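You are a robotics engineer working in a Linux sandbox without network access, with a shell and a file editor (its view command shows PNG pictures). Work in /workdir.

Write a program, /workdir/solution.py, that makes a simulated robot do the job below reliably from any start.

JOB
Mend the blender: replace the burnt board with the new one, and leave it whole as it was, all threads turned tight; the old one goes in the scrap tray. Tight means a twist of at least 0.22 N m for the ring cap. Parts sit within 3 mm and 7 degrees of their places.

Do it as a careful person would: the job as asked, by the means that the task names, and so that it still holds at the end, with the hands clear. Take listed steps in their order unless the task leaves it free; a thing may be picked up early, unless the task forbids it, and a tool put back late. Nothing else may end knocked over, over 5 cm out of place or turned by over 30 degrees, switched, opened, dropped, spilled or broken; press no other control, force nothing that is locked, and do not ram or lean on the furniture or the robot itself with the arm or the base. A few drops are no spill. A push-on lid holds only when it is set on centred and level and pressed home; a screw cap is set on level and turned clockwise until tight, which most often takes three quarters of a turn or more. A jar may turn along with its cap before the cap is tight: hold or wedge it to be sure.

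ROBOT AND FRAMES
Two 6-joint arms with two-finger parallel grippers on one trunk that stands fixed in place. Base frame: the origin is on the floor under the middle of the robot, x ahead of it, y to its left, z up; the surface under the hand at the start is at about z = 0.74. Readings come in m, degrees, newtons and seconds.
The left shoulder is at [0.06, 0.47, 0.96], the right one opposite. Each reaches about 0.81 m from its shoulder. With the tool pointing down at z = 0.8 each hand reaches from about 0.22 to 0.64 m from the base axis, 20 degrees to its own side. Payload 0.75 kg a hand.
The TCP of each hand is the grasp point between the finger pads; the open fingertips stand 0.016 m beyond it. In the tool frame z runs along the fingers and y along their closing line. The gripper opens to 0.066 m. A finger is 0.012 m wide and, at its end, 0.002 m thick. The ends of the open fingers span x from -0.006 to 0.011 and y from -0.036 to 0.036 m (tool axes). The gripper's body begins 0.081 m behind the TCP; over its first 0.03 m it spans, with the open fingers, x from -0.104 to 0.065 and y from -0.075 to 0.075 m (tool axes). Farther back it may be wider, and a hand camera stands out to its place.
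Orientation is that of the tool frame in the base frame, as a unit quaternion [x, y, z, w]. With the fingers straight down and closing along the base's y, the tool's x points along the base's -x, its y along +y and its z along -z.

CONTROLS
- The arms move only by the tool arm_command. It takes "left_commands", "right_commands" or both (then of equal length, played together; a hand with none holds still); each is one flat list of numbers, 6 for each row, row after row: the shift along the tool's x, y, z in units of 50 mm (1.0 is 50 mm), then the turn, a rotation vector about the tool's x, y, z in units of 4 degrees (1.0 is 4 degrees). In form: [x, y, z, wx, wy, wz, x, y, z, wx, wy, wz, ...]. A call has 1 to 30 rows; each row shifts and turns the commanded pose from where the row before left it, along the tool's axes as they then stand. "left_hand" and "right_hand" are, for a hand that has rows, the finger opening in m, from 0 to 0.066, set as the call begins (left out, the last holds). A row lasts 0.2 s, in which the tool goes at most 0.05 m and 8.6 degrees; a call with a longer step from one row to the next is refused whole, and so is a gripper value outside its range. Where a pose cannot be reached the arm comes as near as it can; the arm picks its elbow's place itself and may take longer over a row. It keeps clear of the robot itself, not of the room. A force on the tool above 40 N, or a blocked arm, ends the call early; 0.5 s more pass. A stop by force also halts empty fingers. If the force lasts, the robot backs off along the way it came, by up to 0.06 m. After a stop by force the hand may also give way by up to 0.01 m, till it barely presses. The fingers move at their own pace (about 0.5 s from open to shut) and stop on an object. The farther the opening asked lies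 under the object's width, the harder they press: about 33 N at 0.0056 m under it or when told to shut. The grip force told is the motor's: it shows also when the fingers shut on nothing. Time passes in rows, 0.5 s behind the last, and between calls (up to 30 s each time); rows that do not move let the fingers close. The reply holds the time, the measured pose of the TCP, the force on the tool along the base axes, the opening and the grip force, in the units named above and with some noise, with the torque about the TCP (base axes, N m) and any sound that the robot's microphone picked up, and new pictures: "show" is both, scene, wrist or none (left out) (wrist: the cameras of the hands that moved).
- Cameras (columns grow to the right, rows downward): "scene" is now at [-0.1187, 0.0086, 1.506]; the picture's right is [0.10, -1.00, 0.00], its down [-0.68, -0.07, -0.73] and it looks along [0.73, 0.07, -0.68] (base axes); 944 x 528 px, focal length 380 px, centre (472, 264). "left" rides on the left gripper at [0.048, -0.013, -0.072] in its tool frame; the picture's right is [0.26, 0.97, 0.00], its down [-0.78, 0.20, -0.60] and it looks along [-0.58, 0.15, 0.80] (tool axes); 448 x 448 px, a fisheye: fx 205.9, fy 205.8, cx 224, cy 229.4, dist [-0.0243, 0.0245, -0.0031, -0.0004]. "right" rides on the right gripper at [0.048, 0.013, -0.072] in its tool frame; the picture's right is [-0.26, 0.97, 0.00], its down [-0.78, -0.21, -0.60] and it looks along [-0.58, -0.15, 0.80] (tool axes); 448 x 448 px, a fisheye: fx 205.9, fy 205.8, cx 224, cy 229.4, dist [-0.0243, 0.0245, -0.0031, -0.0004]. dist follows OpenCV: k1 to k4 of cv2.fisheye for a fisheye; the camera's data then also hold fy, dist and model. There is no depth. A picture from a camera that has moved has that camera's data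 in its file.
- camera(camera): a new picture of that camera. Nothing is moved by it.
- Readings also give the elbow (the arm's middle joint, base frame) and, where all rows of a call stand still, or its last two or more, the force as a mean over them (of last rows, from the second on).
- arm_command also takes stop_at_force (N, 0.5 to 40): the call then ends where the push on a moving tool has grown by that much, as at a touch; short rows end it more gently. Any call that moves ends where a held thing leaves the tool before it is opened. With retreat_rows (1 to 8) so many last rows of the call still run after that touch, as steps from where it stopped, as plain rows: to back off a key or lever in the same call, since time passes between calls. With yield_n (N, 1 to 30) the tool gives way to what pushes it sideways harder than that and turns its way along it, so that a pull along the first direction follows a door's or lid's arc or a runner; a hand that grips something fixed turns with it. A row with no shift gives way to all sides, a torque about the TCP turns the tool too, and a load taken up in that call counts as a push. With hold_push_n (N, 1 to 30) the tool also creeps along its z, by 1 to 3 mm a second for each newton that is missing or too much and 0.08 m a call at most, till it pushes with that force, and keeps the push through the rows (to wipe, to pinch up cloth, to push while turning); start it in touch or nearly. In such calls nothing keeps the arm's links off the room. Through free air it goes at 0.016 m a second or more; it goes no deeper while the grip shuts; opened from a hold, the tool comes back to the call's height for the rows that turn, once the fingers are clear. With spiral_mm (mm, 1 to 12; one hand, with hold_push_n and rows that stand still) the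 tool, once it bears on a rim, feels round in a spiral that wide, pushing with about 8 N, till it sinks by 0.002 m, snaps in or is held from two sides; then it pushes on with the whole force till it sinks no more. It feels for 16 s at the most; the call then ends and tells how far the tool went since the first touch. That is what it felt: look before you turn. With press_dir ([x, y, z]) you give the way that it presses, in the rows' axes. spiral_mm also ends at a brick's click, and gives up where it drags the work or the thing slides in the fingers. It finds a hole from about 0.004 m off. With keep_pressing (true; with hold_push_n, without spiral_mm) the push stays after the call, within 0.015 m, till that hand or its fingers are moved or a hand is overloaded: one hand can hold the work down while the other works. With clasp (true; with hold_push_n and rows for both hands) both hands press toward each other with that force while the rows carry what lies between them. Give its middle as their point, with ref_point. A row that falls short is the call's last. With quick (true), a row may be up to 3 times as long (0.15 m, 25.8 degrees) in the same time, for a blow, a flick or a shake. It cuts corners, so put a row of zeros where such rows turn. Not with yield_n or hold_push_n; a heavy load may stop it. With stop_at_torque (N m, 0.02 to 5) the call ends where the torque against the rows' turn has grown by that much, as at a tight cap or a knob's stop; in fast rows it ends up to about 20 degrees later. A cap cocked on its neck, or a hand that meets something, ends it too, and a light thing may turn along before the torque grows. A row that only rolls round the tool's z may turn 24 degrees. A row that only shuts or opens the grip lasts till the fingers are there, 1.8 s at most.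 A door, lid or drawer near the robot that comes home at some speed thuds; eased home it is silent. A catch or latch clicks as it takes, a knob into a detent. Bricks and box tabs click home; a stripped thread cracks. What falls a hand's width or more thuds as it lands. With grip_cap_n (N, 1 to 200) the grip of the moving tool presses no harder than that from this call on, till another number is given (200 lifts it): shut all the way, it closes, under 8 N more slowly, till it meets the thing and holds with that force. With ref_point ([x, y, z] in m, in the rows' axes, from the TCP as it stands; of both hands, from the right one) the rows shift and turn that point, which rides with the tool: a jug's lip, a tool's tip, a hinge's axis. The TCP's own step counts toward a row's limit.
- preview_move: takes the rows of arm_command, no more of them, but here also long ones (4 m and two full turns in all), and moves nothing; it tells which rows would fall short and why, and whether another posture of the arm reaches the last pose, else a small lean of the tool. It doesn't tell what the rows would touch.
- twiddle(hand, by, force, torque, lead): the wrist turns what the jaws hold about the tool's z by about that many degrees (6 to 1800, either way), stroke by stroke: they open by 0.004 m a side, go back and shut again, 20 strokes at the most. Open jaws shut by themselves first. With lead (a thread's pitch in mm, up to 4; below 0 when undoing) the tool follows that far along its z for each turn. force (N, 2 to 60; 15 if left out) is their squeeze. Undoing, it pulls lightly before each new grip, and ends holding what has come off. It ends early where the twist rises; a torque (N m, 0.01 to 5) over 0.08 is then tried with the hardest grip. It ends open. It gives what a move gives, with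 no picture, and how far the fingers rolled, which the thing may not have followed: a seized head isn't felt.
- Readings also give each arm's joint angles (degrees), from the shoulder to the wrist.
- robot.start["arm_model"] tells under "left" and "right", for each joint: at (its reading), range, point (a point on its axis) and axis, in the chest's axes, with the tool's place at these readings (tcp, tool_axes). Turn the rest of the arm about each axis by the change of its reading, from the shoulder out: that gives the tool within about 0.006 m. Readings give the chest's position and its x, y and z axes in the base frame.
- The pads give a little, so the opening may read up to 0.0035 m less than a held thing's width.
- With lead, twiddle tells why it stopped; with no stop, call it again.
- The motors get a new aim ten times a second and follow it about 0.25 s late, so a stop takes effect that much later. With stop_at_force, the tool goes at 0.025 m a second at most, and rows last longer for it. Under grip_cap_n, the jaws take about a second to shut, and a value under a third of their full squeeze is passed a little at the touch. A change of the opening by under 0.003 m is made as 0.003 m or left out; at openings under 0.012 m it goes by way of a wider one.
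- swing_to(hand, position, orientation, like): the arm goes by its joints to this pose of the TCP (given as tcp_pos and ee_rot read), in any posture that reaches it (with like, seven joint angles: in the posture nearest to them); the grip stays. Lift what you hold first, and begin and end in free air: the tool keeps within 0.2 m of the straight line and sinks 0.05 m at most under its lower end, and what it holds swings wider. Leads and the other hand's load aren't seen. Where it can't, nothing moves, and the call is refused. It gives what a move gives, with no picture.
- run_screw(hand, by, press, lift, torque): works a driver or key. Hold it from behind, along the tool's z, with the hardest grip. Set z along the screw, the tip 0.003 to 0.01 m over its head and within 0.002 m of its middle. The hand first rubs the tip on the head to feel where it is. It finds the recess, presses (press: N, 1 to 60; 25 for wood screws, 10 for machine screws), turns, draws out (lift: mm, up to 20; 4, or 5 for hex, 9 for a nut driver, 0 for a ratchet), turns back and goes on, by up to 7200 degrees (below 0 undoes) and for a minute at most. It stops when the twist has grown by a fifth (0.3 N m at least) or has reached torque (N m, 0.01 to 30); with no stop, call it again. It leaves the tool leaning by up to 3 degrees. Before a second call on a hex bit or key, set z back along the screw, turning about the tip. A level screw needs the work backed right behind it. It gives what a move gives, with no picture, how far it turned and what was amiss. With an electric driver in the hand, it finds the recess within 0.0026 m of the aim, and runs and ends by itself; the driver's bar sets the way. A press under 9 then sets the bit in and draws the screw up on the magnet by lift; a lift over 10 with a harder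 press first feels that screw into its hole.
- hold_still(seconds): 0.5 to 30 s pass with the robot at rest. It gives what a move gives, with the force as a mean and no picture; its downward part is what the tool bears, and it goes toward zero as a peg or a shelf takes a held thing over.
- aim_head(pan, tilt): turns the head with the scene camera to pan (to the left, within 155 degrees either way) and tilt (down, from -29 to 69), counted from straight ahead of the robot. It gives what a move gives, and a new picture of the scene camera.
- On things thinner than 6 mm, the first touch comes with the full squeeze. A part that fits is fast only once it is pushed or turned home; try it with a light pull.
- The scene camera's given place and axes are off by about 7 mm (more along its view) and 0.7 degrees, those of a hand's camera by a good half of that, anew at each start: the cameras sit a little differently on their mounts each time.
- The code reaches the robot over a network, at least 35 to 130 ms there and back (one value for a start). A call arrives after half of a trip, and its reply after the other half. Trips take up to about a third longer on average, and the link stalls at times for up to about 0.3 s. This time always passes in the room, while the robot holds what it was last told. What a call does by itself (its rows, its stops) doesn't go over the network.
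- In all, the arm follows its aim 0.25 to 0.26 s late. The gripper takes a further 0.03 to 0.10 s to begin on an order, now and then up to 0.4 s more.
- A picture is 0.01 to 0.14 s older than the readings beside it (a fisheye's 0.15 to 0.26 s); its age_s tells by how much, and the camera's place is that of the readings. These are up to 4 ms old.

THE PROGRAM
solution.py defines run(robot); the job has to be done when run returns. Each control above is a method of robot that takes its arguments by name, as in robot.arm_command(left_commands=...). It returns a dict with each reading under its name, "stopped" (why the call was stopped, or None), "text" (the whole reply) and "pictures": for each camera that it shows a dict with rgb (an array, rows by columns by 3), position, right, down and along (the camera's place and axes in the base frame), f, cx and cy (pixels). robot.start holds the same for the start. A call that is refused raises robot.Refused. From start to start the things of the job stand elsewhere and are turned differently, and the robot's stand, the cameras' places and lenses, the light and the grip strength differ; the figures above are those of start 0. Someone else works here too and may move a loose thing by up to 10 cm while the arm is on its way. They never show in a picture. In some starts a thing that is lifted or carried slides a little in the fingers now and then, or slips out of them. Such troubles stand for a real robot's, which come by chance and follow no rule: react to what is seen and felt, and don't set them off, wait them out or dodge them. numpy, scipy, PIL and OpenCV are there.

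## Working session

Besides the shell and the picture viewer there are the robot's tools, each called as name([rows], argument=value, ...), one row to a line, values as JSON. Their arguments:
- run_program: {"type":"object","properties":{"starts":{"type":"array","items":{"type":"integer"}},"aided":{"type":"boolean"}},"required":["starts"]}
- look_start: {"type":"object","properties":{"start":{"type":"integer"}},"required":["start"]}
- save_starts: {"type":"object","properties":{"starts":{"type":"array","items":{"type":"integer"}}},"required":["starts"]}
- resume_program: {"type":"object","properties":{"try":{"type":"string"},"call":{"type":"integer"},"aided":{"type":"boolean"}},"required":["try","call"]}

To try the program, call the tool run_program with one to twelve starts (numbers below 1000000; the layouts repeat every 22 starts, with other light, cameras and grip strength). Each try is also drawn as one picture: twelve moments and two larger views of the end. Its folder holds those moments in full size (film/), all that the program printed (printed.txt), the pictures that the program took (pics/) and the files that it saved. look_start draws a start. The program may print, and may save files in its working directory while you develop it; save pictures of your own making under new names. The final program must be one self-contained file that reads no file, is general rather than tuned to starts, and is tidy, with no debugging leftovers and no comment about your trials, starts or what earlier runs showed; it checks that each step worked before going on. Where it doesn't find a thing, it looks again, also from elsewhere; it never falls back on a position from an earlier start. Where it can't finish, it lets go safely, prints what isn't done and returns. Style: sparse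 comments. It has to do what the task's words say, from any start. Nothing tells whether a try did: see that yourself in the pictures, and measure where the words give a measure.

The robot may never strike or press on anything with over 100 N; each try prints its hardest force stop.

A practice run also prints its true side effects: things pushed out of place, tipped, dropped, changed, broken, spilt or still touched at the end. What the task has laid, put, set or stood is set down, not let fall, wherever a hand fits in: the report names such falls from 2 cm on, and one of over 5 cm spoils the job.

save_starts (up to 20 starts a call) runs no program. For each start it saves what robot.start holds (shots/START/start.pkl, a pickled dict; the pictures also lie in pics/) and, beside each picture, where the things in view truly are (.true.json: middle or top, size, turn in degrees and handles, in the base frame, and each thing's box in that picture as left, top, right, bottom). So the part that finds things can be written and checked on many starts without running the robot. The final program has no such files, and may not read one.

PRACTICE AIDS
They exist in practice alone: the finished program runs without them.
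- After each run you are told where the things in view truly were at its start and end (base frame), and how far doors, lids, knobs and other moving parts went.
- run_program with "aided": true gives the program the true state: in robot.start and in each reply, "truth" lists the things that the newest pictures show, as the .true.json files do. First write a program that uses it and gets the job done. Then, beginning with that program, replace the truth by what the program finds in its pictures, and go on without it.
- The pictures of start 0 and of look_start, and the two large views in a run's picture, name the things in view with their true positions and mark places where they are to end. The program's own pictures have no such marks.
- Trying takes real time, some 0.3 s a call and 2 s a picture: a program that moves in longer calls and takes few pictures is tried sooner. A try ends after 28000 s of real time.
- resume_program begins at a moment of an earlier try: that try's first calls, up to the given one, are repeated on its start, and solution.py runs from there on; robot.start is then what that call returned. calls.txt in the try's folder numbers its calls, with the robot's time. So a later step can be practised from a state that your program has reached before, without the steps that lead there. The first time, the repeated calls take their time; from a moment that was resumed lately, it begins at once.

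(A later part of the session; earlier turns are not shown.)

```bash
cd /workdir && cat src/35_things.py
```

```text
# Outlines of the things. Boards have x toward the contacts and z out of the bare back; the others count from their top.
CONTACTS = np.vstack([oblong(0.008, 0.003, 0.0008, GOLD, 0.003, (0.0212, y), 0.001)
                      for y in 0.0044 * np.arange(-2.5, 3)])
BLOCK_EDGES = oblong(0.044, 0.07, 0, LIGHT + PALE, 0.005, corner=0.004)
BLOCK = np.vstack([BLOCK_EDGES, oblong(0.002, 0.0306, 0, -LIGHT, 0.002, corner=0.0007)])
TRAY = oblong(0.128, 0.169, 0, RED, 0.008, corner=0.005)
PLATE = oblong(0.067, 0.107, -0.0195, PALE + LIGHT / 2, 0.006)
NEST = np.vstack([oblong(0.067, 0.075, 0, BLUE, 0.006, corner=0.004), PLATE])
KNOB = np.vstack([circle(0.01545, 0, -LIGHT, 32), circle(0.018, 0, PALE + LIGHT / 2, 24)])
RING = np.vstack([circle(0.0257, 0, PALE + LIGHT / 3, 48), circle(0.0046, 0, -LIGHT, 8)])
SHELL = np.vstack([circle(0.02505, 0, PALE + LIGHT / 7, 36), circle(0.0221, 0, -LIGHT - 2 * PALE, 36)])
BODY_RIM = circle(0.0284, -0.007, PALE + LIGHT / 2, 40)
FITTINGS = [([-0.006, 0, 0.0056], (0.0065, 0.0348, 0.0113), -LIGHT),
            ([0.0105, 0, 0.0056], (0.008, 0.0175, 0.0113), GOLD)]
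BODY = np.vstack([BODY_RIM] + [oblong(x, y, z / 2, colour, 0.003, centre[:2], 0.001)
                               for centre, (x, y, z), colour in FITTINGS])
SEAM = circle(0.0285, 0.1005, -LIGHT, 60)[20:41]
# Heights of the tops of the things where they belong.
BLOCK_TOP, TRAY_TOP, NEST_TOP = 0.757, 0.775, 0.7655
BODY_TOP, SHELL_TOP, RING_TOP, KNOB_TOP = 0.873, 0.941, 0.953, 0.967
CROWN = np.vstack([placed(KNOB, EZ * (KNOB_TOP - NEST_TOP), np.eye(3)),
                   placed(RING[:48:2], EZ * (RING_TOP - NEST_TOP), np.eye(3))])
UPRIGHT, ON_ITS_PARTS, OVERTURNED = np.array([-EZ, EY, EX]).T, about(EY, 4), np.diag([1.0, -1.0, -1.0])


def whole_blender(eye):
    nest = lattice((-0.0335, 0.0335), (-0.0375, 0.0375), (-0.0195, 0))
    shell = np.vstack([circle(0.025, SHELL_TOP - NEST_TOP, LIGHT, 16), circle(0.0283, 0.1005, LIGHT, 16)])[:, :3]
    return np.vstack([silhouette(nest, BLUE, eye)[::2], silhouette(shell, -LIGHT, eye)[::2], PLATE, CROWN])


def open_body(eye):
    corners = lattice(*[(-0.5, 0.5)] * 3)
    fittings = [silhouette(centre + corners * size, colour, eye) for centre, size, colour in FITTINGS]
    return np.vstack([BODY_RIM, *fittings])


def box(x, y, z):
    return lattice(*[spaced(a, b, 0.009) for a, b in ((-x / 2, x / 2), (-y / 2, y / 2), z)])


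def drum(radius, z):
    return np.vstack([circle(radius, h, LIGHT, 14)[:, :3] for h in spaced(*z, 0.012)])


def hand(p, R, grasp):
    """The tool pose for a thing's pose and a grasp: the pads' middle and the tool's axes, in the thing's axes."""
    return p + R @ (grasp[0] - grasp[1] @ PAD), R @ grasp[1]


class Thing:
    """A thing's outlines from near and far, its bulk, its height when it lies on the table, and where it is."""

    def __init__(self, name, outline, solid, rest, period=0, rough=None):
        self.name, self.outline, self.solid, self.rest, self.period = name, outline, solid, rest, period
        self.rough = outline if rough is None else rough
        self.yaws = np.arange(-period / 2, period / 2, 6) if period else [0]
        self.looks = [(self.rough, rest, self.yaws)]
        self.p, self.R, self.seated, self.seen_by = None, np.eye(3), False, None
        self.arm, self.grasp, self.width = None, None, 0

    def gripped(self):
        return self.arm.read("grip_width") > self.width - 0.004

    def opening(self, grasp):
        return min(self.span(grasp)[1] + 0.018, OPEN)

    def points(self):
        return balls(self.solid @ self.R.T + self.p, 0.003)

    def fit(self, shots, guesses, spread, least=0.45, **options):
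        """Takes the pose that fits the pictures best; tells whether it fits well enough."""
        spread = np.multiply(spread, [1, 1, 1, 1, 1, self.period > 0])
        support, p, R = best_fit(self.outline, shots, guesses, spread, **options)
        if support > least:
            self.p, self.R = p, R
        return support > least

    def measure(self, shots):
        _, p, R = search(self.rough, shots, self.p, 0.02, self.yaws, 0.001)[0]
        return self.fit(shots, [(p, self.R), (p, R if self.period else self.R)], [0.003, 0.003, 0.004, 0.5, 0.5, 5])

    def measure_held(self, shot):
        guesses = [(self.p + self.R @ [x, 0, z], self.R) for x, z in ((0, 0), (0.004, 0), (-0.004, 0), (0, -0.004))]
        return self.fit([shot], guesses, [0.003, 0.001, 0.002, 0.3, 0.7, 0], 0.36, reaches=(5, 3, 2, 2))

    def follow(self):
        """Takes the pose from the hand that holds it."""
        p, R = self.arm.pose()
        self.R = R @ self.grasp[1].T
        self.p = p + R @ PAD - self.R @ self.grasp[0]

    def attach(self, arm):
        p, R = arm.pose()
        self.arm, self.grasp = arm, ((p + R @ PAD - self.p) @ self.R, self.R.T @ R)

    def centre(self):
        """The fingers have pushed it to their middle."""
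        closing = self.grasp[1][:, 1]
        self.grasp = self.grasp[0] - closing * (closing @ self.grasp[0]), self.grasp[1]

    def in_tool(self, points):
        return (points - self.grasp[0]) @ self.grasp[1] + PAD


class Part(Thing):
    """A round part of the blender. A fall may leave it on its side or upside down."""

    def __init__(self, name, face, colour, top, foot, height, depth, chrome=False):
        super().__init__(name, face, drum((top + foot) / 2, (-height, 0)), TABLE + height)
        self.diameter, self.height, self.depth = top + foot, height, depth
        rims = np.vstack([circle(top, 0, colour, 24), circle(foot, -height, colour, 24)])[:, :3]
        # Chrome mirrors the table except where it faces up.
        rims = rims[rims[:, 0] < -0.68 * top] if chrome else rims
        self.outlines = face, partial(silhouette, rims, colour), circle(foot, height, colour, 32)
        side = oblong(height, np.ptp(rims[:, 1]), 0, colour, 0.004), TABLE + foot - rims[:, 0].mean(), range(0, 180, 6)
        self.looks += [side, (circle(foot, 0, colour, 32), self.rest, [0])]

    def resting(self, spot, R):
        """Its pose on the table with its middle over a spot."""
        return at_height(spot + R[:, 2] * self.height / 2, TABLE - (self.solid @ R[2]).min()), R

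    def middle(self):
        return self.p - self.R[:, 2] * self.height / 2

    def measure(self, shots):
        """Tries it upright, on its side and upside down, beginning with the way it was left."""
        self.outline = self.outlines[0]
        if self.p[2] > BODY_TOP:
            return super().measure(shots)
        attitudes, last = zip((0, 90, 180), self.outlines, self.looks), attitude(self.R[:, 2])
        for tipped, self.outline, (rough, z, yaws) in sorted(attitudes, key=lambda way: way[0] != last):
            _, spot, R = search(rough, shots, at_height(self.middle(), z), 0.02, yaws, 0.001)[0]
            ways, tilts, least = [level(self.R) @ about(EY, tipped)], (0.5, 0.5), 0.6
            if tipped == 90:
                ways, tilts, least = [R @ about(EZ, yaw) @ about(EY, 90) for yaw in (0, 180)], (5, 1.5), 0.5
                ways = [way for way in ways if way[:, 2] @ self.R[:, 2] > -0.5]
            if self.fit(shots, [self.resting(spot, way) for way in ways], [0.003, 0.003, 0.004, *tilts, 0], least):
                if tipped:
                    self.p = self.resting(self.middle(), self.R)[0]
                return True
        return False

    def span(self, grasp):
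        return self.diameter, self.diameter

    def grasps(self, R, leans=(0, 15, -15, 28, -28, 40, -40), rolls=(0, 180)):
        """Grasps across it as it lies; one that leans by over 45 degrees serves to turn it a quarter toward upright."""
        tipped = attitude(R[:, 2])
        for lean, azimuth, roll in product(leans, [bearing(-R[2])] if tipped == 90 else range(0, 360, 30), rolls):
            depth = np.interp(tipped - lean, (45, 125), (self.depth, self.height - self.depth))
            yield -EZ * depth, leaning(azimuth, tipped - lean, roll)

    def lying(self, spot, yaw, grasp):
        """Its pose on the table, that way up in which the fingers point down most steeply."""
        toward = grasp[1][:, 2]
        return self.resting(spot, about(EZ, yaw) @ about(EY, attitude(-toward)) @ about(EZ, -bearing(toward)))


class Board(Thing):
    """A circuit board, which may lie on either face and turn in the fingers."""

    def __init__(self, name, colour, gold):
        edges, solid = oblong(0.052, 0.03, 0.0008, colour, 0.004), box(0.052, 0.03, (-0.009, 0.001))
        rough = np.vstack([edges, oblong(0.008, 0.025, 0.0008, gold, 0.0016, (0.0212, 0), 0.001)])
        super().__init__(name, np.vstack([edges, CONTACTS]), solid, TABLE + 0.005, 360, rough)
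        self.green = colour is GREEN

    def face(self, shots, start=-0.022):
        """The colours seen on its face, from some way along it to near the contacts."""
        points = lattice(np.linspace(start, 0.012, 18), np.linspace(-0.011, 0.011, 12), [0]) @ self.R.T + self.p
        return np.array([shot.sample(shot.project(points.reshape(18, 12, 3))) for shot in shots])

    def greenness(self, shots, start=-0.022):
        red, green, _ = self.face(shots, start).T
        return (green > 1.3 * red.clip(20)).mean()

    def measure(self, shots):
        places = [search(self.rough, shots, at_height(self.p, TABLE + z), 0.02, self.yaws, 0.001)[0]
                  for z in (0.001, 0.007, 0.014)]
        # It may also lie the other way round, about its middle or about its contacts.
        ways = product(places, ((0, 0), (0, 180), (2 * CONTACTS[:, 0].mean(), 180)), (0, 11, -11))
        guesses = [(p + R[:, 0] * by, R @ about(EZ, yaw) @ about(EY, pitch)) for (_, p, R), (by, yaw), pitch in ways]
        if not self.fit(shots, guesses, [0.003, 0.003, 0.004, 8, 8, 5]) or self.green and self.greenness(shots) < 0.04:
            return False
        if abs(np.diff(np.log(self.face(shots) @ LIGHT + 5))).mean() > 0.07:
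            # The parts are up, so it lies flat unless it leans on something.
            flat, self.R = (at_height(self.p, TABLE + 0.0008), level(self.R) @ OVERTURNED), self.R @ OVERTURNED
            self.fit(shots, [flat], [0.003, 0.003, 0.002, 0.2, 0.2, 5])
        return True

    def measure_held(self, shot):
        turned = [about(self.grasp[1][:, 1], angle) for angle in (0, 5, -5, 11, -11)]
        guesses = [(self.p + self.R @ (self.grasp[0] - T @ self.grasp[0] + EX * slid), self.R @ T)
                   for T, slid in product(turned, (0, 0.004, -0.004))]
        free = np.where(abs(self.grasp[1][:, 1]) > 0.7, 0.0008, 0.012)
        return self.fit([shot], guesses, [*free, 15, 20, 4], reaches=(5, 3, 2, 2, 1.5, 1.5))

    def span(self, grasp):
        """The least and the most width between the fingers; taken askew, it may or may not turn square to them."""
        along, across = abs(grasp[1][:2, 1])
        width = 0.052 if along > across else 0.03
        return width, (width + 0.016 * min(along, across)) / max(along, across)

    def grasps(self, R, leans=(0, 15, 25, 35, 43), rolls=(0, 180), sides=(0, 180),
               skews=(0, 90, 18, -18, 36, -36, 75, -75)):
        """Grasps as it lies, by its edges, by its ends and askew; if it lies flat the fingertips touch the table."""
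        for skew, lean, side, roll in product(skews, leans, sides, rolls):
            axes = leaning(side + skew, lean, roll)
            sink = -((FINGER - PAD) @ axes[2]).min()
            for along in {0: [-0.011 if R[2, 2] > 0 else -0.016], 18: [-0.014, 0.014]}.get(abs(skew), [0]):
                if R[2, 2] < 0:
                    yield np.array([along, 0, 0.0015 - sink]), OVERTURNED @ axes
                elif abs(skew) > 45:
                    yield np.array([along, 0, sink - 0.0062]), ON_ITS_PARTS.T @ axes
                else:
                    yield np.array([along, 0, sink - 0.0055]), axes

    def lying(self, spot, yaw, grasp):
        """Its pose on the table, with the hand above it and the held end raised as far as the hand needs."""
        z, R = (0.0072, ON_ITS_PARTS) if grasp[1][2, 2] < 0 else (0.0008, OVERTURNED)
        for tilt in np.radians(range(0, 50, 5)):
            pose = at_height(spot, TABLE + z + 0.026 * np.sin(tilt)), about(EZ, yaw) @ turn(EY * tilt) @ R
            if headroom(*hand(*pose, grasp)) > 0:
                break
        return pose
```

```bash
cd /workdir && ls runs | tail -14; cat dev/lf.sh; ls runs/085_start267 | head -30; grep -n "not got\|DROP\|drop\|grip" runs/085_start267/log.txt | head -60
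```

```text
084_start255
084_start258
084_start259
084_start262
085_start242
085_start262
085_start264
085_start265
085_start267
085_start268
085_start278
085_start286
085_start289
085_start300
#!/bin/bash
# filtered log
grep -v "refine\|travel\|search\|File\|\^\|self\.\|raise\|step()\|Traceback\|~~\|try: r=g\|^ *line ->\|^$\|grip -> . (0.066\|find ->\|^ *glance [a-z]\|^ *inspect [a-z]\|return " runs/$1/log.txt | sed 's/TRUE/T/; s/ None / /' | cut -c1-175
calls.txt
ck_remove_burnt.pkl
ck_remove_knob.pkl
ck_remove_ring.pkl
ck_remove_shell.pkl
ck_stand_board.pkl
ck_survey.pkl
film
film.png
log.txt
p000_left_lookaround.pkl
p001_left_lookaround.pkl
p002_left_lookaround.pkl
p003_left_lookaround.pkl
p004_left_lookaround.pkl
p005_left_lookaround.pkl
p006_left_lookaround.pkl
p007_left_lookaround.pkl
p008_left_lookaround.pkl
p009_left_lookaround.pkl
p010_left_lookaround.pkl
p011_left_lookaround.pkl
p012_right_lookaround.pkl
p013_right_lookaround.pkl
p014_right_lookaround.pkl
p015_right_lookaround.pkl
p016_right_lookaround.pkl
p017_right_lookaround.pkl
p018_right_lookaround.pkl
p019_right_lookaround.pkl
3:grip -> l (0.03,) 0.0300 0.0N
6:grip -> l (0.066,) 0.0661 0.1N
9:grip -> l (0.03,) 0.0300 0.1N
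12:grip -> l (0.066,) 0.0661 0.1N
15:grip -> l (0.03,) 0.0300 0.1N
18:grip -> l (0.066,) 0.0661 0.2N
21:grip -> l (0.03,) 0.0300 0.0N
24:grip -> l (0.066,) 0.0661 0.1N
27:grip -> l (0.03,) 0.0300 0.0N
30:grip -> l (0.066,) 0.0661 0.0N
33:grip -> l (0.03,) 0.0300 0.0N
36:grip -> l (0.066,) 0.0661 0.1N
60:grip -> r (0.03,) 0.0300 0.0N
63:grip -> r (0.066,) 0.0661 0.1N
66:grip -> r (0.03,) 0.0300 0.1N
69:grip -> r (0.066,) 0.0661 0.0N
72:grip -> r (0.03,) 0.0300 0.0N
75:grip -> r (0.066,) 0.0661 0.0N
78:grip -> r (0.03,) 0.0300 0.0N
81:grip -> r (0.066,) 0.0661 0.1N
84:grip -> r (0.03,) 0.0300 0.0N
87:grip -> r (0.066,) 0.0661 0.1N
90:grip -> r (0.03,) 0.0300 0.0N
93:grip -> r (0.066,) 0.0661 0.1N
127:    grip -> l (0.066,) 0.0661 0.1N
139:    grip -> l (0.066,) 0.0661 0.1N
177:  grip -> l (0.066,) 0.0661 0.0N
208:grip -> l (0.066,) 0.0661 0.1N
210:grip -> r (0.066,) 0.0661 0.0N
215:    grip -> l (0.066,) 0.0661 0.0N
227:    grip -> l (0.066,) 0.0661 0.1N
265:  grip -> l (0.066,) 0.0661 0.0N
280:  grip -> l (0,) 0.0509 32.7N
314:    grip -> l (0.066,) 0.0657 0.0N
320:    grip -> l (0.066,) 0.0661 0.1N
358:  grip -> l (np.float64(0.048),) 0.0479 0.1N
374:  grip -> l (0,) 0.0289 33.3N
437:  grip -> l (0.044899999999999995,) 0.0448 0.0N
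443:    grip -> l (0.066,) 0.0657 0.0N
454:grip -> r (0.066,) 0.0661 0.0N
465:grip -> r (0,) 0.0555 33.4N
468:  grip -> l (0.0556,) 0.0559 0.1N
483:  grip -> l (0,) 0.0365 33.0N
512:    grip -> l (0.0525,) 0.0524 0.0N
515:grip -> r (0.066,) 0.0661 0.1N
522:    grip -> l (0.066,) 0.0657 0.0N
533:  grip -> l (0.066,) 0.0657 0.0N
549:  grip -> l (0,) 0.0498 33.9N
552:grip -> l (0.066,) 0.0661 0.1N
555:grip -> l (0,) 0.0494 33.2N
557:grip -> l (0.066,) 0.0661 0.0N
560:grip -> l (0,) 0.0490 32.6N
562:grip -> l (0.066,) 0.0661 0.0N
565:grip -> l (0,) 0.0490 33.0N
567:grip -> l (0.066,) 0.0661 0.1N
570:grip -> l (0,) 0.0490 32.7N
572:grip -> l (0.066,) 0.0661 0.1N
575:grip -> l (0,) 0.0490 33.5N
577:grip -> l (0.066,) 0.0661 0.1N
580:grip -> l (0,) 0.0490 33.5N
```

```bash
cd /workdir && for r in 267 265; do echo "=== $r"; bash dev/lf.sh 085_start$r | awk '/CHECKPOINT remove_shell/{f=1} f' | grep -v "settle\|relax\|resync\|steer\|nudge" | head -70 | cut -c1-150; done
```

```text
=== 267
== CHECKPOINT remove_shell call 429 t 883.8 real 360 cpu 26
find shell
    pic 52
    pic 53
  inspect -> True shell (521.0 176.2 939.8)[yaw 0.5 z [ 0.1  0.  89.9]] T [0.52, 0.17, 0.903] yaw -87.0 tilt 0 z [0.866, 0.941]
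take shell (521.0 176.2 939.8)[yaw -32.5 z [ 0.  0. 90.]] T [0.52, 0.17, 0.903] yaw -87.0 tilt 0 z [0.866, 0.941]
  pic 54
  glance -> shell (520.6 176.3 941.0)[yaw -32.5 z [ 0.2  0.  89.8]] T [0.52, 0.17, 0.903] yaw -87.0 tilt 0 z [0.866, 0.941]
  lower (520.9 176.1 941.1)
  lower -> (0.6)
  grip -> l (0,) 0.0505 32.4N
take -> shell (520.6 176.3 941.0)[yaw -32.5 z [ 0.2  0.  89.8]] T [0.52, 0.17, 0.904] yaw -87.0 tilt 0 z [0.866, 0.942]
put shell grasp (0.1 -0.3 -10.6)
  check_hold shell grasp (0.1 -0.3 -10.6)
    pic 55
  check_hold ->  shell (489.1 487.6 854.7)[yaw 2.4 z [-0.6 -0.2 89.4]] T [0.493, 0.482, 0.817] yaw -56.0 tilt 1 z [0.779, 0.855] grasp (2.6 0.1 -12.0)
  lower (492.9 490.2 815.0)
  lower -> (-0.2)
  let_go shell grasp (2.6 0.1 -12.0)
    grip -> l (0.0658,) 0.0657 0.2N
  let_go -> shell (490.0 490.0 815.0)[yaw 2.7 z [ 0.  0. 90.]] T [0.494, 0.484, 0.777] yaw -56.0 tilt 0 z [0.74, 0.815]
put -> shell (490.0 490.0 815.0)[yaw 2.7 z [ 0.  0. 90.]] T [0.494, 0.484, 0.777] yaw -56.0 tilt 0 z [0.74, 0.815]
== CHECKPOINT remove_burnt call 467 t 953.7 real 382 cpu 27
find open body
    pic 56
    pic 57
  inspect -> True open body (521.0 176.0 873.0)[yaw 4.0 z [-0.  -0.2 89.8]] T [0.52, 0.17, 0.854] yaw -87.0 tilt 0 z [0.746, 0.963]
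take burnt board (515.0 175.7 899.0)[yaw 4.0 z [-89.8  -0.2  -0. ]] T [0.509, 0.17, 0.899] yaw -87.0 tilt 2 z [0.873, 0.925]
  grip -> l (np.float64(0.048),) 0.0479 0.1N
  pic 58
  glance -> open body (520.8 176.5 873.0)[yaw 3.6 z [ 0.1 -0.2 89.8]] T [0.52, 0.17, 0.854] yaw -87.0 tilt 0 z [0.746, 0.963]
  lower (505.5 175.6 922.6)
  lower -> (0.2)
  grip -> l (0,) 0.0289 32.9N
take -> burnt board (514.9 176.1 899.0)[yaw 4.0 z [-89.8  -0.2  -0. ]] T [0.509, 0.17, 0.899] yaw -87.0 tilt 2 z [0.873, 0.926]
!! DROP (495.2 173.7 935.0)
!! stopped dropped
    arm.line(*arm.clearing, step)
core.Trouble: left arm: dropped
grip -> l (0.016,) 0.0160 0.1N
find open body
    pic 59
    pic 60
  inspect -> True open body (521.0 176.1 873.6)[yaw 3.3 z [ 0.4 -0.1 89.6]] T [0.52, 0.17, 0.854] yaw -87.0 tilt 0 z [0.746, 0.963]
take burnt board (514.8 175.8 899.5)[yaw 3.3 z [-89.6  -0.1   0.4]] T [0.373, 0.249, 0.745] yaw -116.0 tilt 90 z [0.74, 0.75]
  grip -> l (np.float64(0.048),) 0.0479 0.1N
  pic 61
  glance -> open body (520.6 176.4 873.1)[yaw 3.3 z [ 0.5 -0.  89.5]] T [0.52, 0.17, 0.854] yaw -87.0 tilt 0 z [0.746, 0.963]
  lower (504.9 175.6 922.6)
  lower -> (-0.5)
  grip -> l (0,) 0.0065 33.3N
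core.Trouble: the fingers have not got the burnt board
grip -> l (0.0225,) 0.0224 0.0N
find open body
    pic 62
    pic 63
  inspect -> True open body (520.8 176.2 873.8)[yaw 3.3 z [ 0.8 -0.2 89.2]] T [0.52, 0.17, 0.854] yaw -87.0 tilt 0 z [0.746, 0.963]
take burnt board (514.5 175.9 899.7)[yaw 3.3 z [-89.2  -0.2   0.8]] T [0.373, 0.249, 0.745] yaw -116.0 tilt 90 z [0.74, 0.75]
  grip -> l (np.float64(0.048),) 0.0479 0.0N
  pic 64
  glance -> open body (520.6 176.3 873.3)[yaw 3.5 z [ 0.9 -0.1 89.1]] T [0.52, 0.17, 0.854] yaw -87.0 tilt 0 z [0.746, 0.963]
  lower (504.5 175.5 922.7)
  lower -> (0.9)
  grip -> l (0,) 0.0065 33.3N
core.Trouble: the fingers have not got the burnt board
grip -> l (0.0225,) 0.0224 0.0N
find open body
    pic 65
    pic 66
  inspect -> True open body (521.0 176.2 873.6)[yaw 4.2 z [ 0.4 -0.1 89.6]] T [0.52, 0.17, 0.854] yaw -87.0 tilt 0 z [0.746, 0.963]
=== 265
== CHECKPOINT remove_shell call 405 t 869.9 real 343 cpu 27
find shell
    pic 48
    pic 49
  inspect -> True shell (466.0 119.9 940.7)[yaw 0.5 z [ 0.1  0.  89.9]] T [0.469, 0.121, 0.904] yaw -87.0 tilt 0 z [0.866, 0.941]
take shell (466.0 119.9 940.7)[yaw -40.8 z [ 0.  0. 90.]] T [0.469, 0.121, 0.904] yaw -87.0 tilt 0 z [0.866, 0.941]
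  pic 50
  glance -> shell (465.6 120.6 941.5)[yaw -40.8 z [ 0.1 -0.1 89.8]] T [0.469, 0.121, 0.904] yaw -87.0 tilt 0 z [0.866, 0.941]
  lower (466.5 119.9 941.5)
  lower -> (-1.3)
  grip -> l (0,) 0.0513 33.5N
take -> shell (465.6 120.6 941.5)[yaw -40.8 z [ 0.1 -0.1 89.8]] T [0.469, 0.12, 0.904] yaw -87.0 tilt 0 z [0.866, 0.942]
put shell grasp (-0.5 -0.5 -13.1)
  check_hold shell grasp (-0.5 -0.5 -13.1)
    pic 51
  check_hold ->  shell (462.2 606.7 854.0)[yaw 19.1 z [-0.7  0.2 89.3]] T [0.466, 0.607, 0.815] yaw -27.0 tilt 1 z [0.777, 0.853] grasp (0.0 -0.0 -13.
  lower (461.2 610.3 813.3)
  lower -> (0.9)
  let_go shell grasp (0.0 -0.0 -13.7)
  let_go -> shell (460.0 610.0 815.0)[yaw 19.3 z [ 0.  0. 90.]] T [0.465, 0.61, 0.777] yaw -27.0 tilt 0 z [0.74, 0.815]
put -> shell (460.0 610.0 815.0)[yaw 19.3 z [ 0.  0. 90.]] T [0.465, 0.61, 0.777] yaw -27.0 tilt 0 z [0.74, 0.815]
== CHECKPOINT remove_burnt call 443 t 941.6 real 366 cpu 28
find open body
    pic 52
    pic 53
  inspect -> True open body (466.9 119.4 872.4)[yaw 2.9 z [-0.   0.1 89.9]] T [0.47, 0.12, 0.854] yaw -87.0 tilt 0 z [0.746, 0.963]
take burnt board (460.9 119.1 898.4)[yaw 2.9 z [-89.9   0.1  -0. ]] T [0.459, 0.119, 0.899] yaw -87.0 tilt 2 z [0.873, 0.925]
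  grip -> l (np.float64(0.048),) 0.0479 0.0N
  pic 54
  glance -> open body (466.9 119.7 872.5)[yaw 3.0 z [-0.   0.1 89.9]] T [0.47, 0.12, 0.854] yaw -87.0 tilt 0 z [0.746, 0.963]
  lower (451.6 118.9 922.1)
  lower -> (-1.1)
  grip -> l (0,) 0.0289 33.5N
take -> burnt board (460.9 119.4 898.5)[yaw 2.9 z [-89.9   0.1  -0. ]] T [0.459, 0.12, 0.899] yaw -87.0 tilt 2 z [0.873, 0.925]
!! DROP (438.8 117.2 940.1)
!! stopped dropped
    arm.line(*arm.clearing, step)
core.Trouble: left arm: dropped
grip -> l (0.016,) 0.0160 0.1N
find open body
    pic 55
    pic 56
  inspect -> True open body (467.4 119.3 873.0)[yaw 2.5 z [ 0.3  0.  89.7]] T [0.47, 0.12, 0.854] yaw -87.0 tilt 0 z [0.746, 0.963]
take burnt board (461.2 119.0 899.0)[yaw 2.5 z [-89.7   0.    0.3]] T [0.3, 0.214, 0.744] yaw 42.0 tilt 86 z [0.737, 0.751]
  grip -> l (np.float64(0.048),) 0.0479 0.0N
  pic 57
  glance -> open body (466.6 119.9 872.7)[yaw 2.8 z [ 0.4  0.  89.6]] T [0.47, 0.12, 0.854] yaw -87.0 tilt 0 z [0.746, 0.963]
  lower (451.0 119.2 922.2)
  lower -> (0.1)
  grip -> l (0,) 0.0068 33.3N
core.Trouble: the fingers have not got the burnt board
grip -> l (0.0228,) 0.0228 0.1N
find open body
    pic 58
    pic 59
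  inspect -> True open body (467.1 119.3 873.0)[yaw 2.7 z [ 0.6 -0.1 89.4]] T [0.47, 0.12, 0.854] yaw -87.0 tilt 0 z [0.746, 0.963]
take burnt board (460.8 119.1 899.0)[yaw 2.7 z [-89.4  -0.1   0.6]] T [0.3, 0.214, 0.744] yaw 42.0 tilt 86 z [0.737, 0.751]
  grip -> l (np.float64(0.048),) 0.0479 0.0N
  pic 60
  glance -> open body (466.8 119.9 872.8)[yaw 2.9 z [ 0.7 -0.1 89.3]] T [0.47, 0.12, 0.854] yaw -87.0 tilt 0 z [0.746, 0.963]
  lower (450.9 119.3 922.2)
  lower -> (0.2)
  grip -> l (0,) 0.0061 33.0N
core.Trouble: the fingers have not got the burnt board
grip -> l (0.0221,) 0.0221 0.0N
find open body
    pic 61
    pic 62
  inspect -> True open body (467.4 119.4 872.8)[yaw 2.5 z [ 0.8 -0.2 89.2]] T [0.47, 0.12, 0.854] yaw -87.0 tilt 0 z [0.746, 0.963]
take burnt board (461.0 119.2 898.7)[yaw 2.5 z [-89.2  -0.2   0.8]] T [0.3, 0.214, 0.744] yaw 42.0 tilt 86 z [0.737, 0.751]
```

View /workdir/runs/085_start267/film.png

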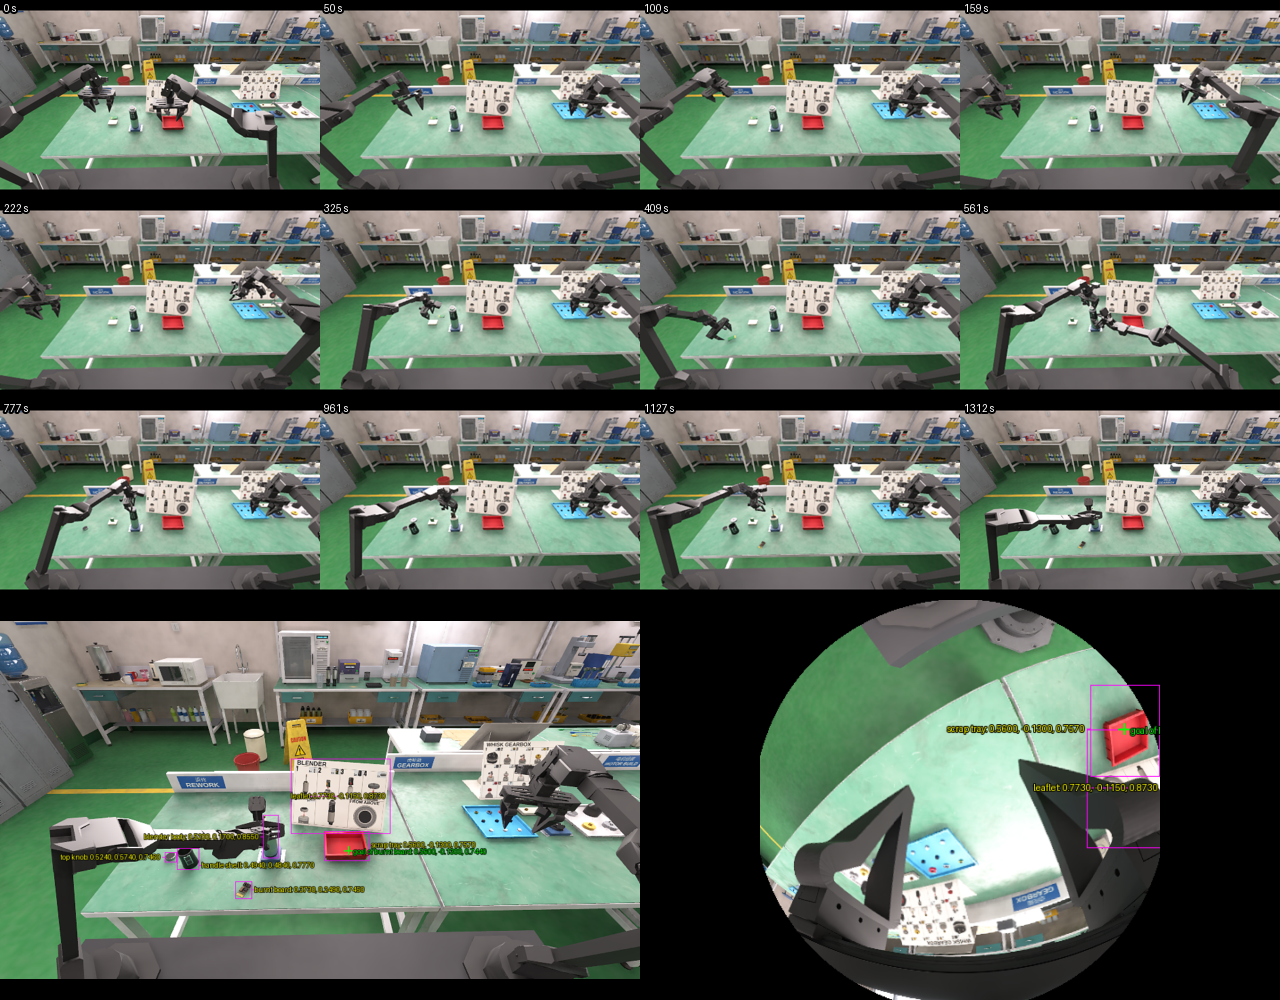

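```bash
cd /workdir && bash dev/lf.sh 085_start289 | awk '/CHECKPOINT fit_board/{f=1} f' | grep -v "settle\|relax\|resync\|steer\|nudge" | cut -c1-165 | head -120; ls runs/085_start289/*fitboard*
```

```text
== CHECKPOINT fit_board call 694 t 1375.0 real 509 cpu 39
find open body
    pic 81
    pic 82
  inspect -> True open body (520.8 176.2 873.6)[yaw 4.0 z [ 0.1  0.1 89.9]] T [0.52, 0.17, 0.854] yaw -87.0 tilt 0 z [0.746, 0.963]
find board block
    pic 83
    pic 84
  inspect -> True board block (578.0 376.8 757.2)[yaw -0.5 z [ 0.3 -0.3 89.6]] T [0.579, 0.37, 0.748] yaw -91.0 tilt 0 z [0.74, 0.757]
take new board (578.0 376.8 771.2)[yaw -0.5 z [-89.6  -0.3   0.3]] T [0.574, 0.37, 0.771] yaw -91.0 tilt 2 z [0.745, 0.797]
  grip -> l (np.float64(0.04799999999999999),) 0.0477 0.1N
  pic 85
  glance -> board block (574.8 376.8 757.3)[yaw -0.4 z [ 0.3 -0.3 89.6]] T [0.579, 0.37, 0.748] yaw -91.0 tilt 0 z [0.74, 0.757]
  lower (565.7 377.0 799.3)
  lower -> (0.9)
  grip -> l (0,) 0.0288 33.7N
take -> new board (574.8 376.8 771.3)[yaw -0.5 z [-89.6  -0.3   0.3]] T [0.575, 0.37, 0.771] yaw -91.0 tilt 2 z [0.745, 0.797]
check_hold new board grasp (-20.2 -0.4 0.2)
  pic 86
check_hold ->  new board (576.1 377.3 810.2)[yaw 0.3 z [-87.9   0.8   2. ]] T [0.575, 0.37, 0.805] yaw -91.0 tilt 2 z [0.778, 0.831] grasp (-14.9 0.3 -0.8)
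!! DROP (562.1 344.9 855.5)
!! stopped dropped
core.Trouble: left arm: dropped
grip -> l (0.016,) 0.0160 0.2N
find board block
    pic 87
    pic 88
  inspect -> True board block (578.1 376.9 758.0)[yaw -0.3 z [ 0.3 -0.3 89.6]] T [0.579, 0.37, 0.748] yaw -91.0 tilt 0 z [0.74, 0.757]
find new board
    pic 89
    pic 90
  inspect -> False new board (570.7 349.3 745.0)[yaw 0.1 z [-88.8   1.1   0.5]] T [0.466, 0.309, 0.745] yaw -69.0 tilt 90 z [0.74, 0.75]
    pic 91
    pic 92
  inspect -> True new board (466.1 314.3 740.3)[yaw -159.1 z [  0.   0. -90.]] T [0.466, 0.309, 0.745] yaw -69.0 tilt 90 z [0.74, 0.75]
take new board (466.1 314.3 740.3)[yaw -159.1 z [  0.   0. -90.]] T [0.466, 0.309, 0.745] yaw -69.0 tilt 90 z [0.74, 0.75]
  grip -> l (np.float64(0.048),) 0.0480 0.0N
  pic 93
  glance -> new board (465.9 314.3 740.3)[yaw -159.2 z [  0.1   0.  -89.9]] T [0.466, 0.309, 0.745] yaw -69.0 tilt 90 z [0.74, 0.75]
  lower (489.7 323.3 753.6)
  lower -> (1.2)
  grip -> l (0,) 0.0287 33.0N
take -> new board (465.9 314.3 740.3)[yaw -159.2 z [  0.1   0.  -89.9]] T [0.467, 0.309, 0.745] yaw -69.0 tilt 90 z [0.74, 0.75]
!! stopped stopped in row 10 (left hand): the held thing left the tool; the commanded pose is now the measured one
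    arm.line(*arm.clearing, step)
core.Trouble: left arm: stopped in row 10 (left hand): the held thing left the tool; the commanded pose is now the measured one
grip -> l (0.016,) 0.0160 0.3N
find board block
    pic 94
    pic 95
  inspect -> True board block (578.1 376.8 758.1)[yaw -0.4 z [ 0.3 -0.3 89.6]] T [0.579, 0.37, 0.748] yaw -91.0 tilt 0 z [0.74, 0.757]
find new board
    pic 96
    pic 97
  inspect -> True new board (472.7 309.1 740.2)[yaw -166.6 z [  0.  -0. -90.]] T [0.473, 0.304, 0.745] yaw -77.0 tilt 90 z [0.74, 0.75]
take new board (472.7 309.1 740.2)[yaw -166.6 z [  0.  -0. -90.]] T [0.473, 0.304, 0.745] yaw -77.0 tilt 90 z [0.74, 0.75]
  grip -> l (np.float64(0.048),) 0.0480 0.1N
  pic 98
  glance -> new board (472.3 309.3 740.4)[yaw -167.2 z [  0.  -0. -90.]] T [0.473, 0.304, 0.745] yaw -77.0 tilt 90 z [0.74, 0.75]
  lower (497.1 314.9 753.7)
  lower -> (1.1)
  grip -> l (0,) 0.0287 32.7N
take -> new board (472.3 309.3 740.4)[yaw -167.2 z [  0.  -0. -90.]] T [0.473, 0.304, 0.745] yaw -77.0 tilt 90 z [0.741, 0.75]
check_hold new board grasp (-16.3 0.1 -8.0)
  pic 99
check_hold ->  new board (579.1 376.7 809.3)[yaw 0.5 z [-88.9  -0.2   1.1]] T [0.575, 0.37, 0.809] yaw -91.0 tilt 1 z [0.783, 0.836] grasp (-16.5 0.2 -7.9)
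glance -> board block (577.4 376.8 757.9)[yaw -0.5 z [ 0.4 -0.3 89.5]] T [0.579, 0.37, 0.748] yaw -91.0 tilt 0 z [0.74, 0.757]
check_hold new board grasp (-16.5 0.2 -7.9)
  pic 100
check_hold ->  new board (577.5 377.2 797.3)[yaw 0.0 z [-89.5  -0.4  -0.4]] T [0.574, 0.37, 0.798] yaw -92.0 tilt 1 z [0.771, 0.824] grasp (-16.4 0.1 -8.3)
glance -> board block (577.3 376.8 757.9)[yaw -0.5 z [ 0.5 -0.4 89.4]] T [0.579, 0.37, 0.748] yaw -91.0 tilt 0 z [0.74, 0.757]
seat new board grasp (-16.4 0.1 -8.3)
  lower (561.2 377.2 797.6)
  lower -> (-1.1)
seat -> new board (577.5 377.2 797.3)[yaw 0.0 z [-89.5  -0.4  -0.4]] T [0.575, 0.37, 0.771] yaw -92.0 tilt 1 z [0.745, 0.797] grasp (-16.4 0.1 -8.3)
let_go new board grasp (-16.4 0.1 -8.3)
  grip -> l (0.044700000000000004,) 0.0447 0.1N
let_go -> new board (577.3 376.8 771.9)[yaw -0.5 z [-89.4  -0.4   0.5]] T [0.575, 0.37, 0.771] yaw -92.0 tilt 1 z [0.745, 0.797]
find open body
    pic 101
    pic 102
  inspect -> True open body (521.0 176.2 873.3)[yaw 4.1 z [ 0.2  0.2 89.7]] T [0.52, 0.17, 0.854] yaw -87.0 tilt 0 z [0.746, 0.963]
find board block
    pic 103
    pic 104
  inspect -> True board block (578.5 376.6 757.3)[yaw -1.0 z [ 0.2 -0.2 89.7]] T [0.579, 0.37, 0.748] yaw -92.0 tilt 0 z [0.74, 0.757]
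take new board (578.5 376.6 771.3)[yaw -1.0 z [-89.7  -0.2   0.2]] T [0.575, 0.37, 0.771] yaw -92.0 tilt 1 z [0.745, 0.797]
  grip -> l (np.float64(0.048),) 0.0477 0.1N
  pic 105
  glance -> board block (578.1 376.8 757.6)[yaw -1.1 z [ 0.3 -0.2 89.7]] T [0.579, 0.37, 0.748] yaw -92.0 tilt 0 z [0.74, 0.757]
  lower (580.0 376.9 802.2)
  lower -> (-0.4)
  grip -> l (0,) 0.0288 32.7N
take -> new board (578.1 376.8 771.6)[yaw -1.0 z [-89.7  -0.2   0.2]] T [0.575, 0.37, 0.771] yaw -92.0 tilt 1 z [0.745, 0.797]
check_hold new board grasp (-19.0 -0.3 -0.2)
  pic 106
check_hold ->  new board (575.9 377.0 804.6)[yaw 0.6 z [-87.3  -0.7   2.6]] T [0.574, 0.37, 0.804] yaw -92.0 tilt 1 z [0.778, 0.831] grasp (-19.2 -0.3 1.6)
check_hold new board grasp (-19.2 -0.3 1.6)
  pic 107
check_hold ->  new board (509.4 174.9 924.6)[yaw 3.9 z [-85.8   0.5  -4.1]] T [0.506, 0.168, 0.923] yaw -88.0 tilt 2 z [0.896, 0.949] grasp (-17.7 -0.1 -0.4)
glance -> open body (520.6 176.6 873.1)[yaw 4.6 z [ 0.2  0.1 89.8]] T [0.52, 0.17, 0.854] yaw -87.0 tilt 0 z [0.746, 0.963]
seat new board grasp (-17.7 -0.1 -0.4)
  lower (516.8 176.0 928.5)
  lower -> (1.8)
seat -> new board (509.4 174.9 924.6)[yaw 3.9 z [-85.8   0.5  -4.1]] T [0.51, 0.169, 0.899] yaw -88.0 tilt 3 z [0.873, 0.925] grasp (-17.7 -0.1 -0.4)
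let_go new board grasp (-17.7 -0.1 -0.4)
  grip -> l (0.0448,) 0.0448 0.0N
let_go -> new board (514.6 176.0 899.1)[yaw 4.6 z [-89.8   0.1   0.2]] T [0.509, 0.169, 0.899] yaw -88.0 tilt 2 z [0.873, 0.925]
pic 108
core.Trouble: the new board is not in the slot
grip -> l (0.0608,) 0.0608 0.0N
find board block
    pic 109
    pic 110
  inspect -> True board block (578.9 376.4 757.5)[yaw -1.3 z [ 0.3 -0.2 89.6]] T [0.58, 0.37, 0.748] yaw -92.0 tilt 0 z [0.74, 0.757]
find new board
    pic 111
    pic 112
  inspect -> False new board (514.6 176.0 745.0)[yaw 4.6 z [-89.8   0.1   0.2]] T [0.509, 0.169, 0.899] yaw -88.0 tilt 2 z [0.873, 0.925]
  inspect -> False new board (548.0 174.0 745.0)[yaw -180.0 z [ 0.  0. 90.]] T [0.509, 0.169, 0.899] yaw -88.0 tilt 2 z [0.873, 0.925]
runs/085_start289/p108_left_fitboard.pkl
```

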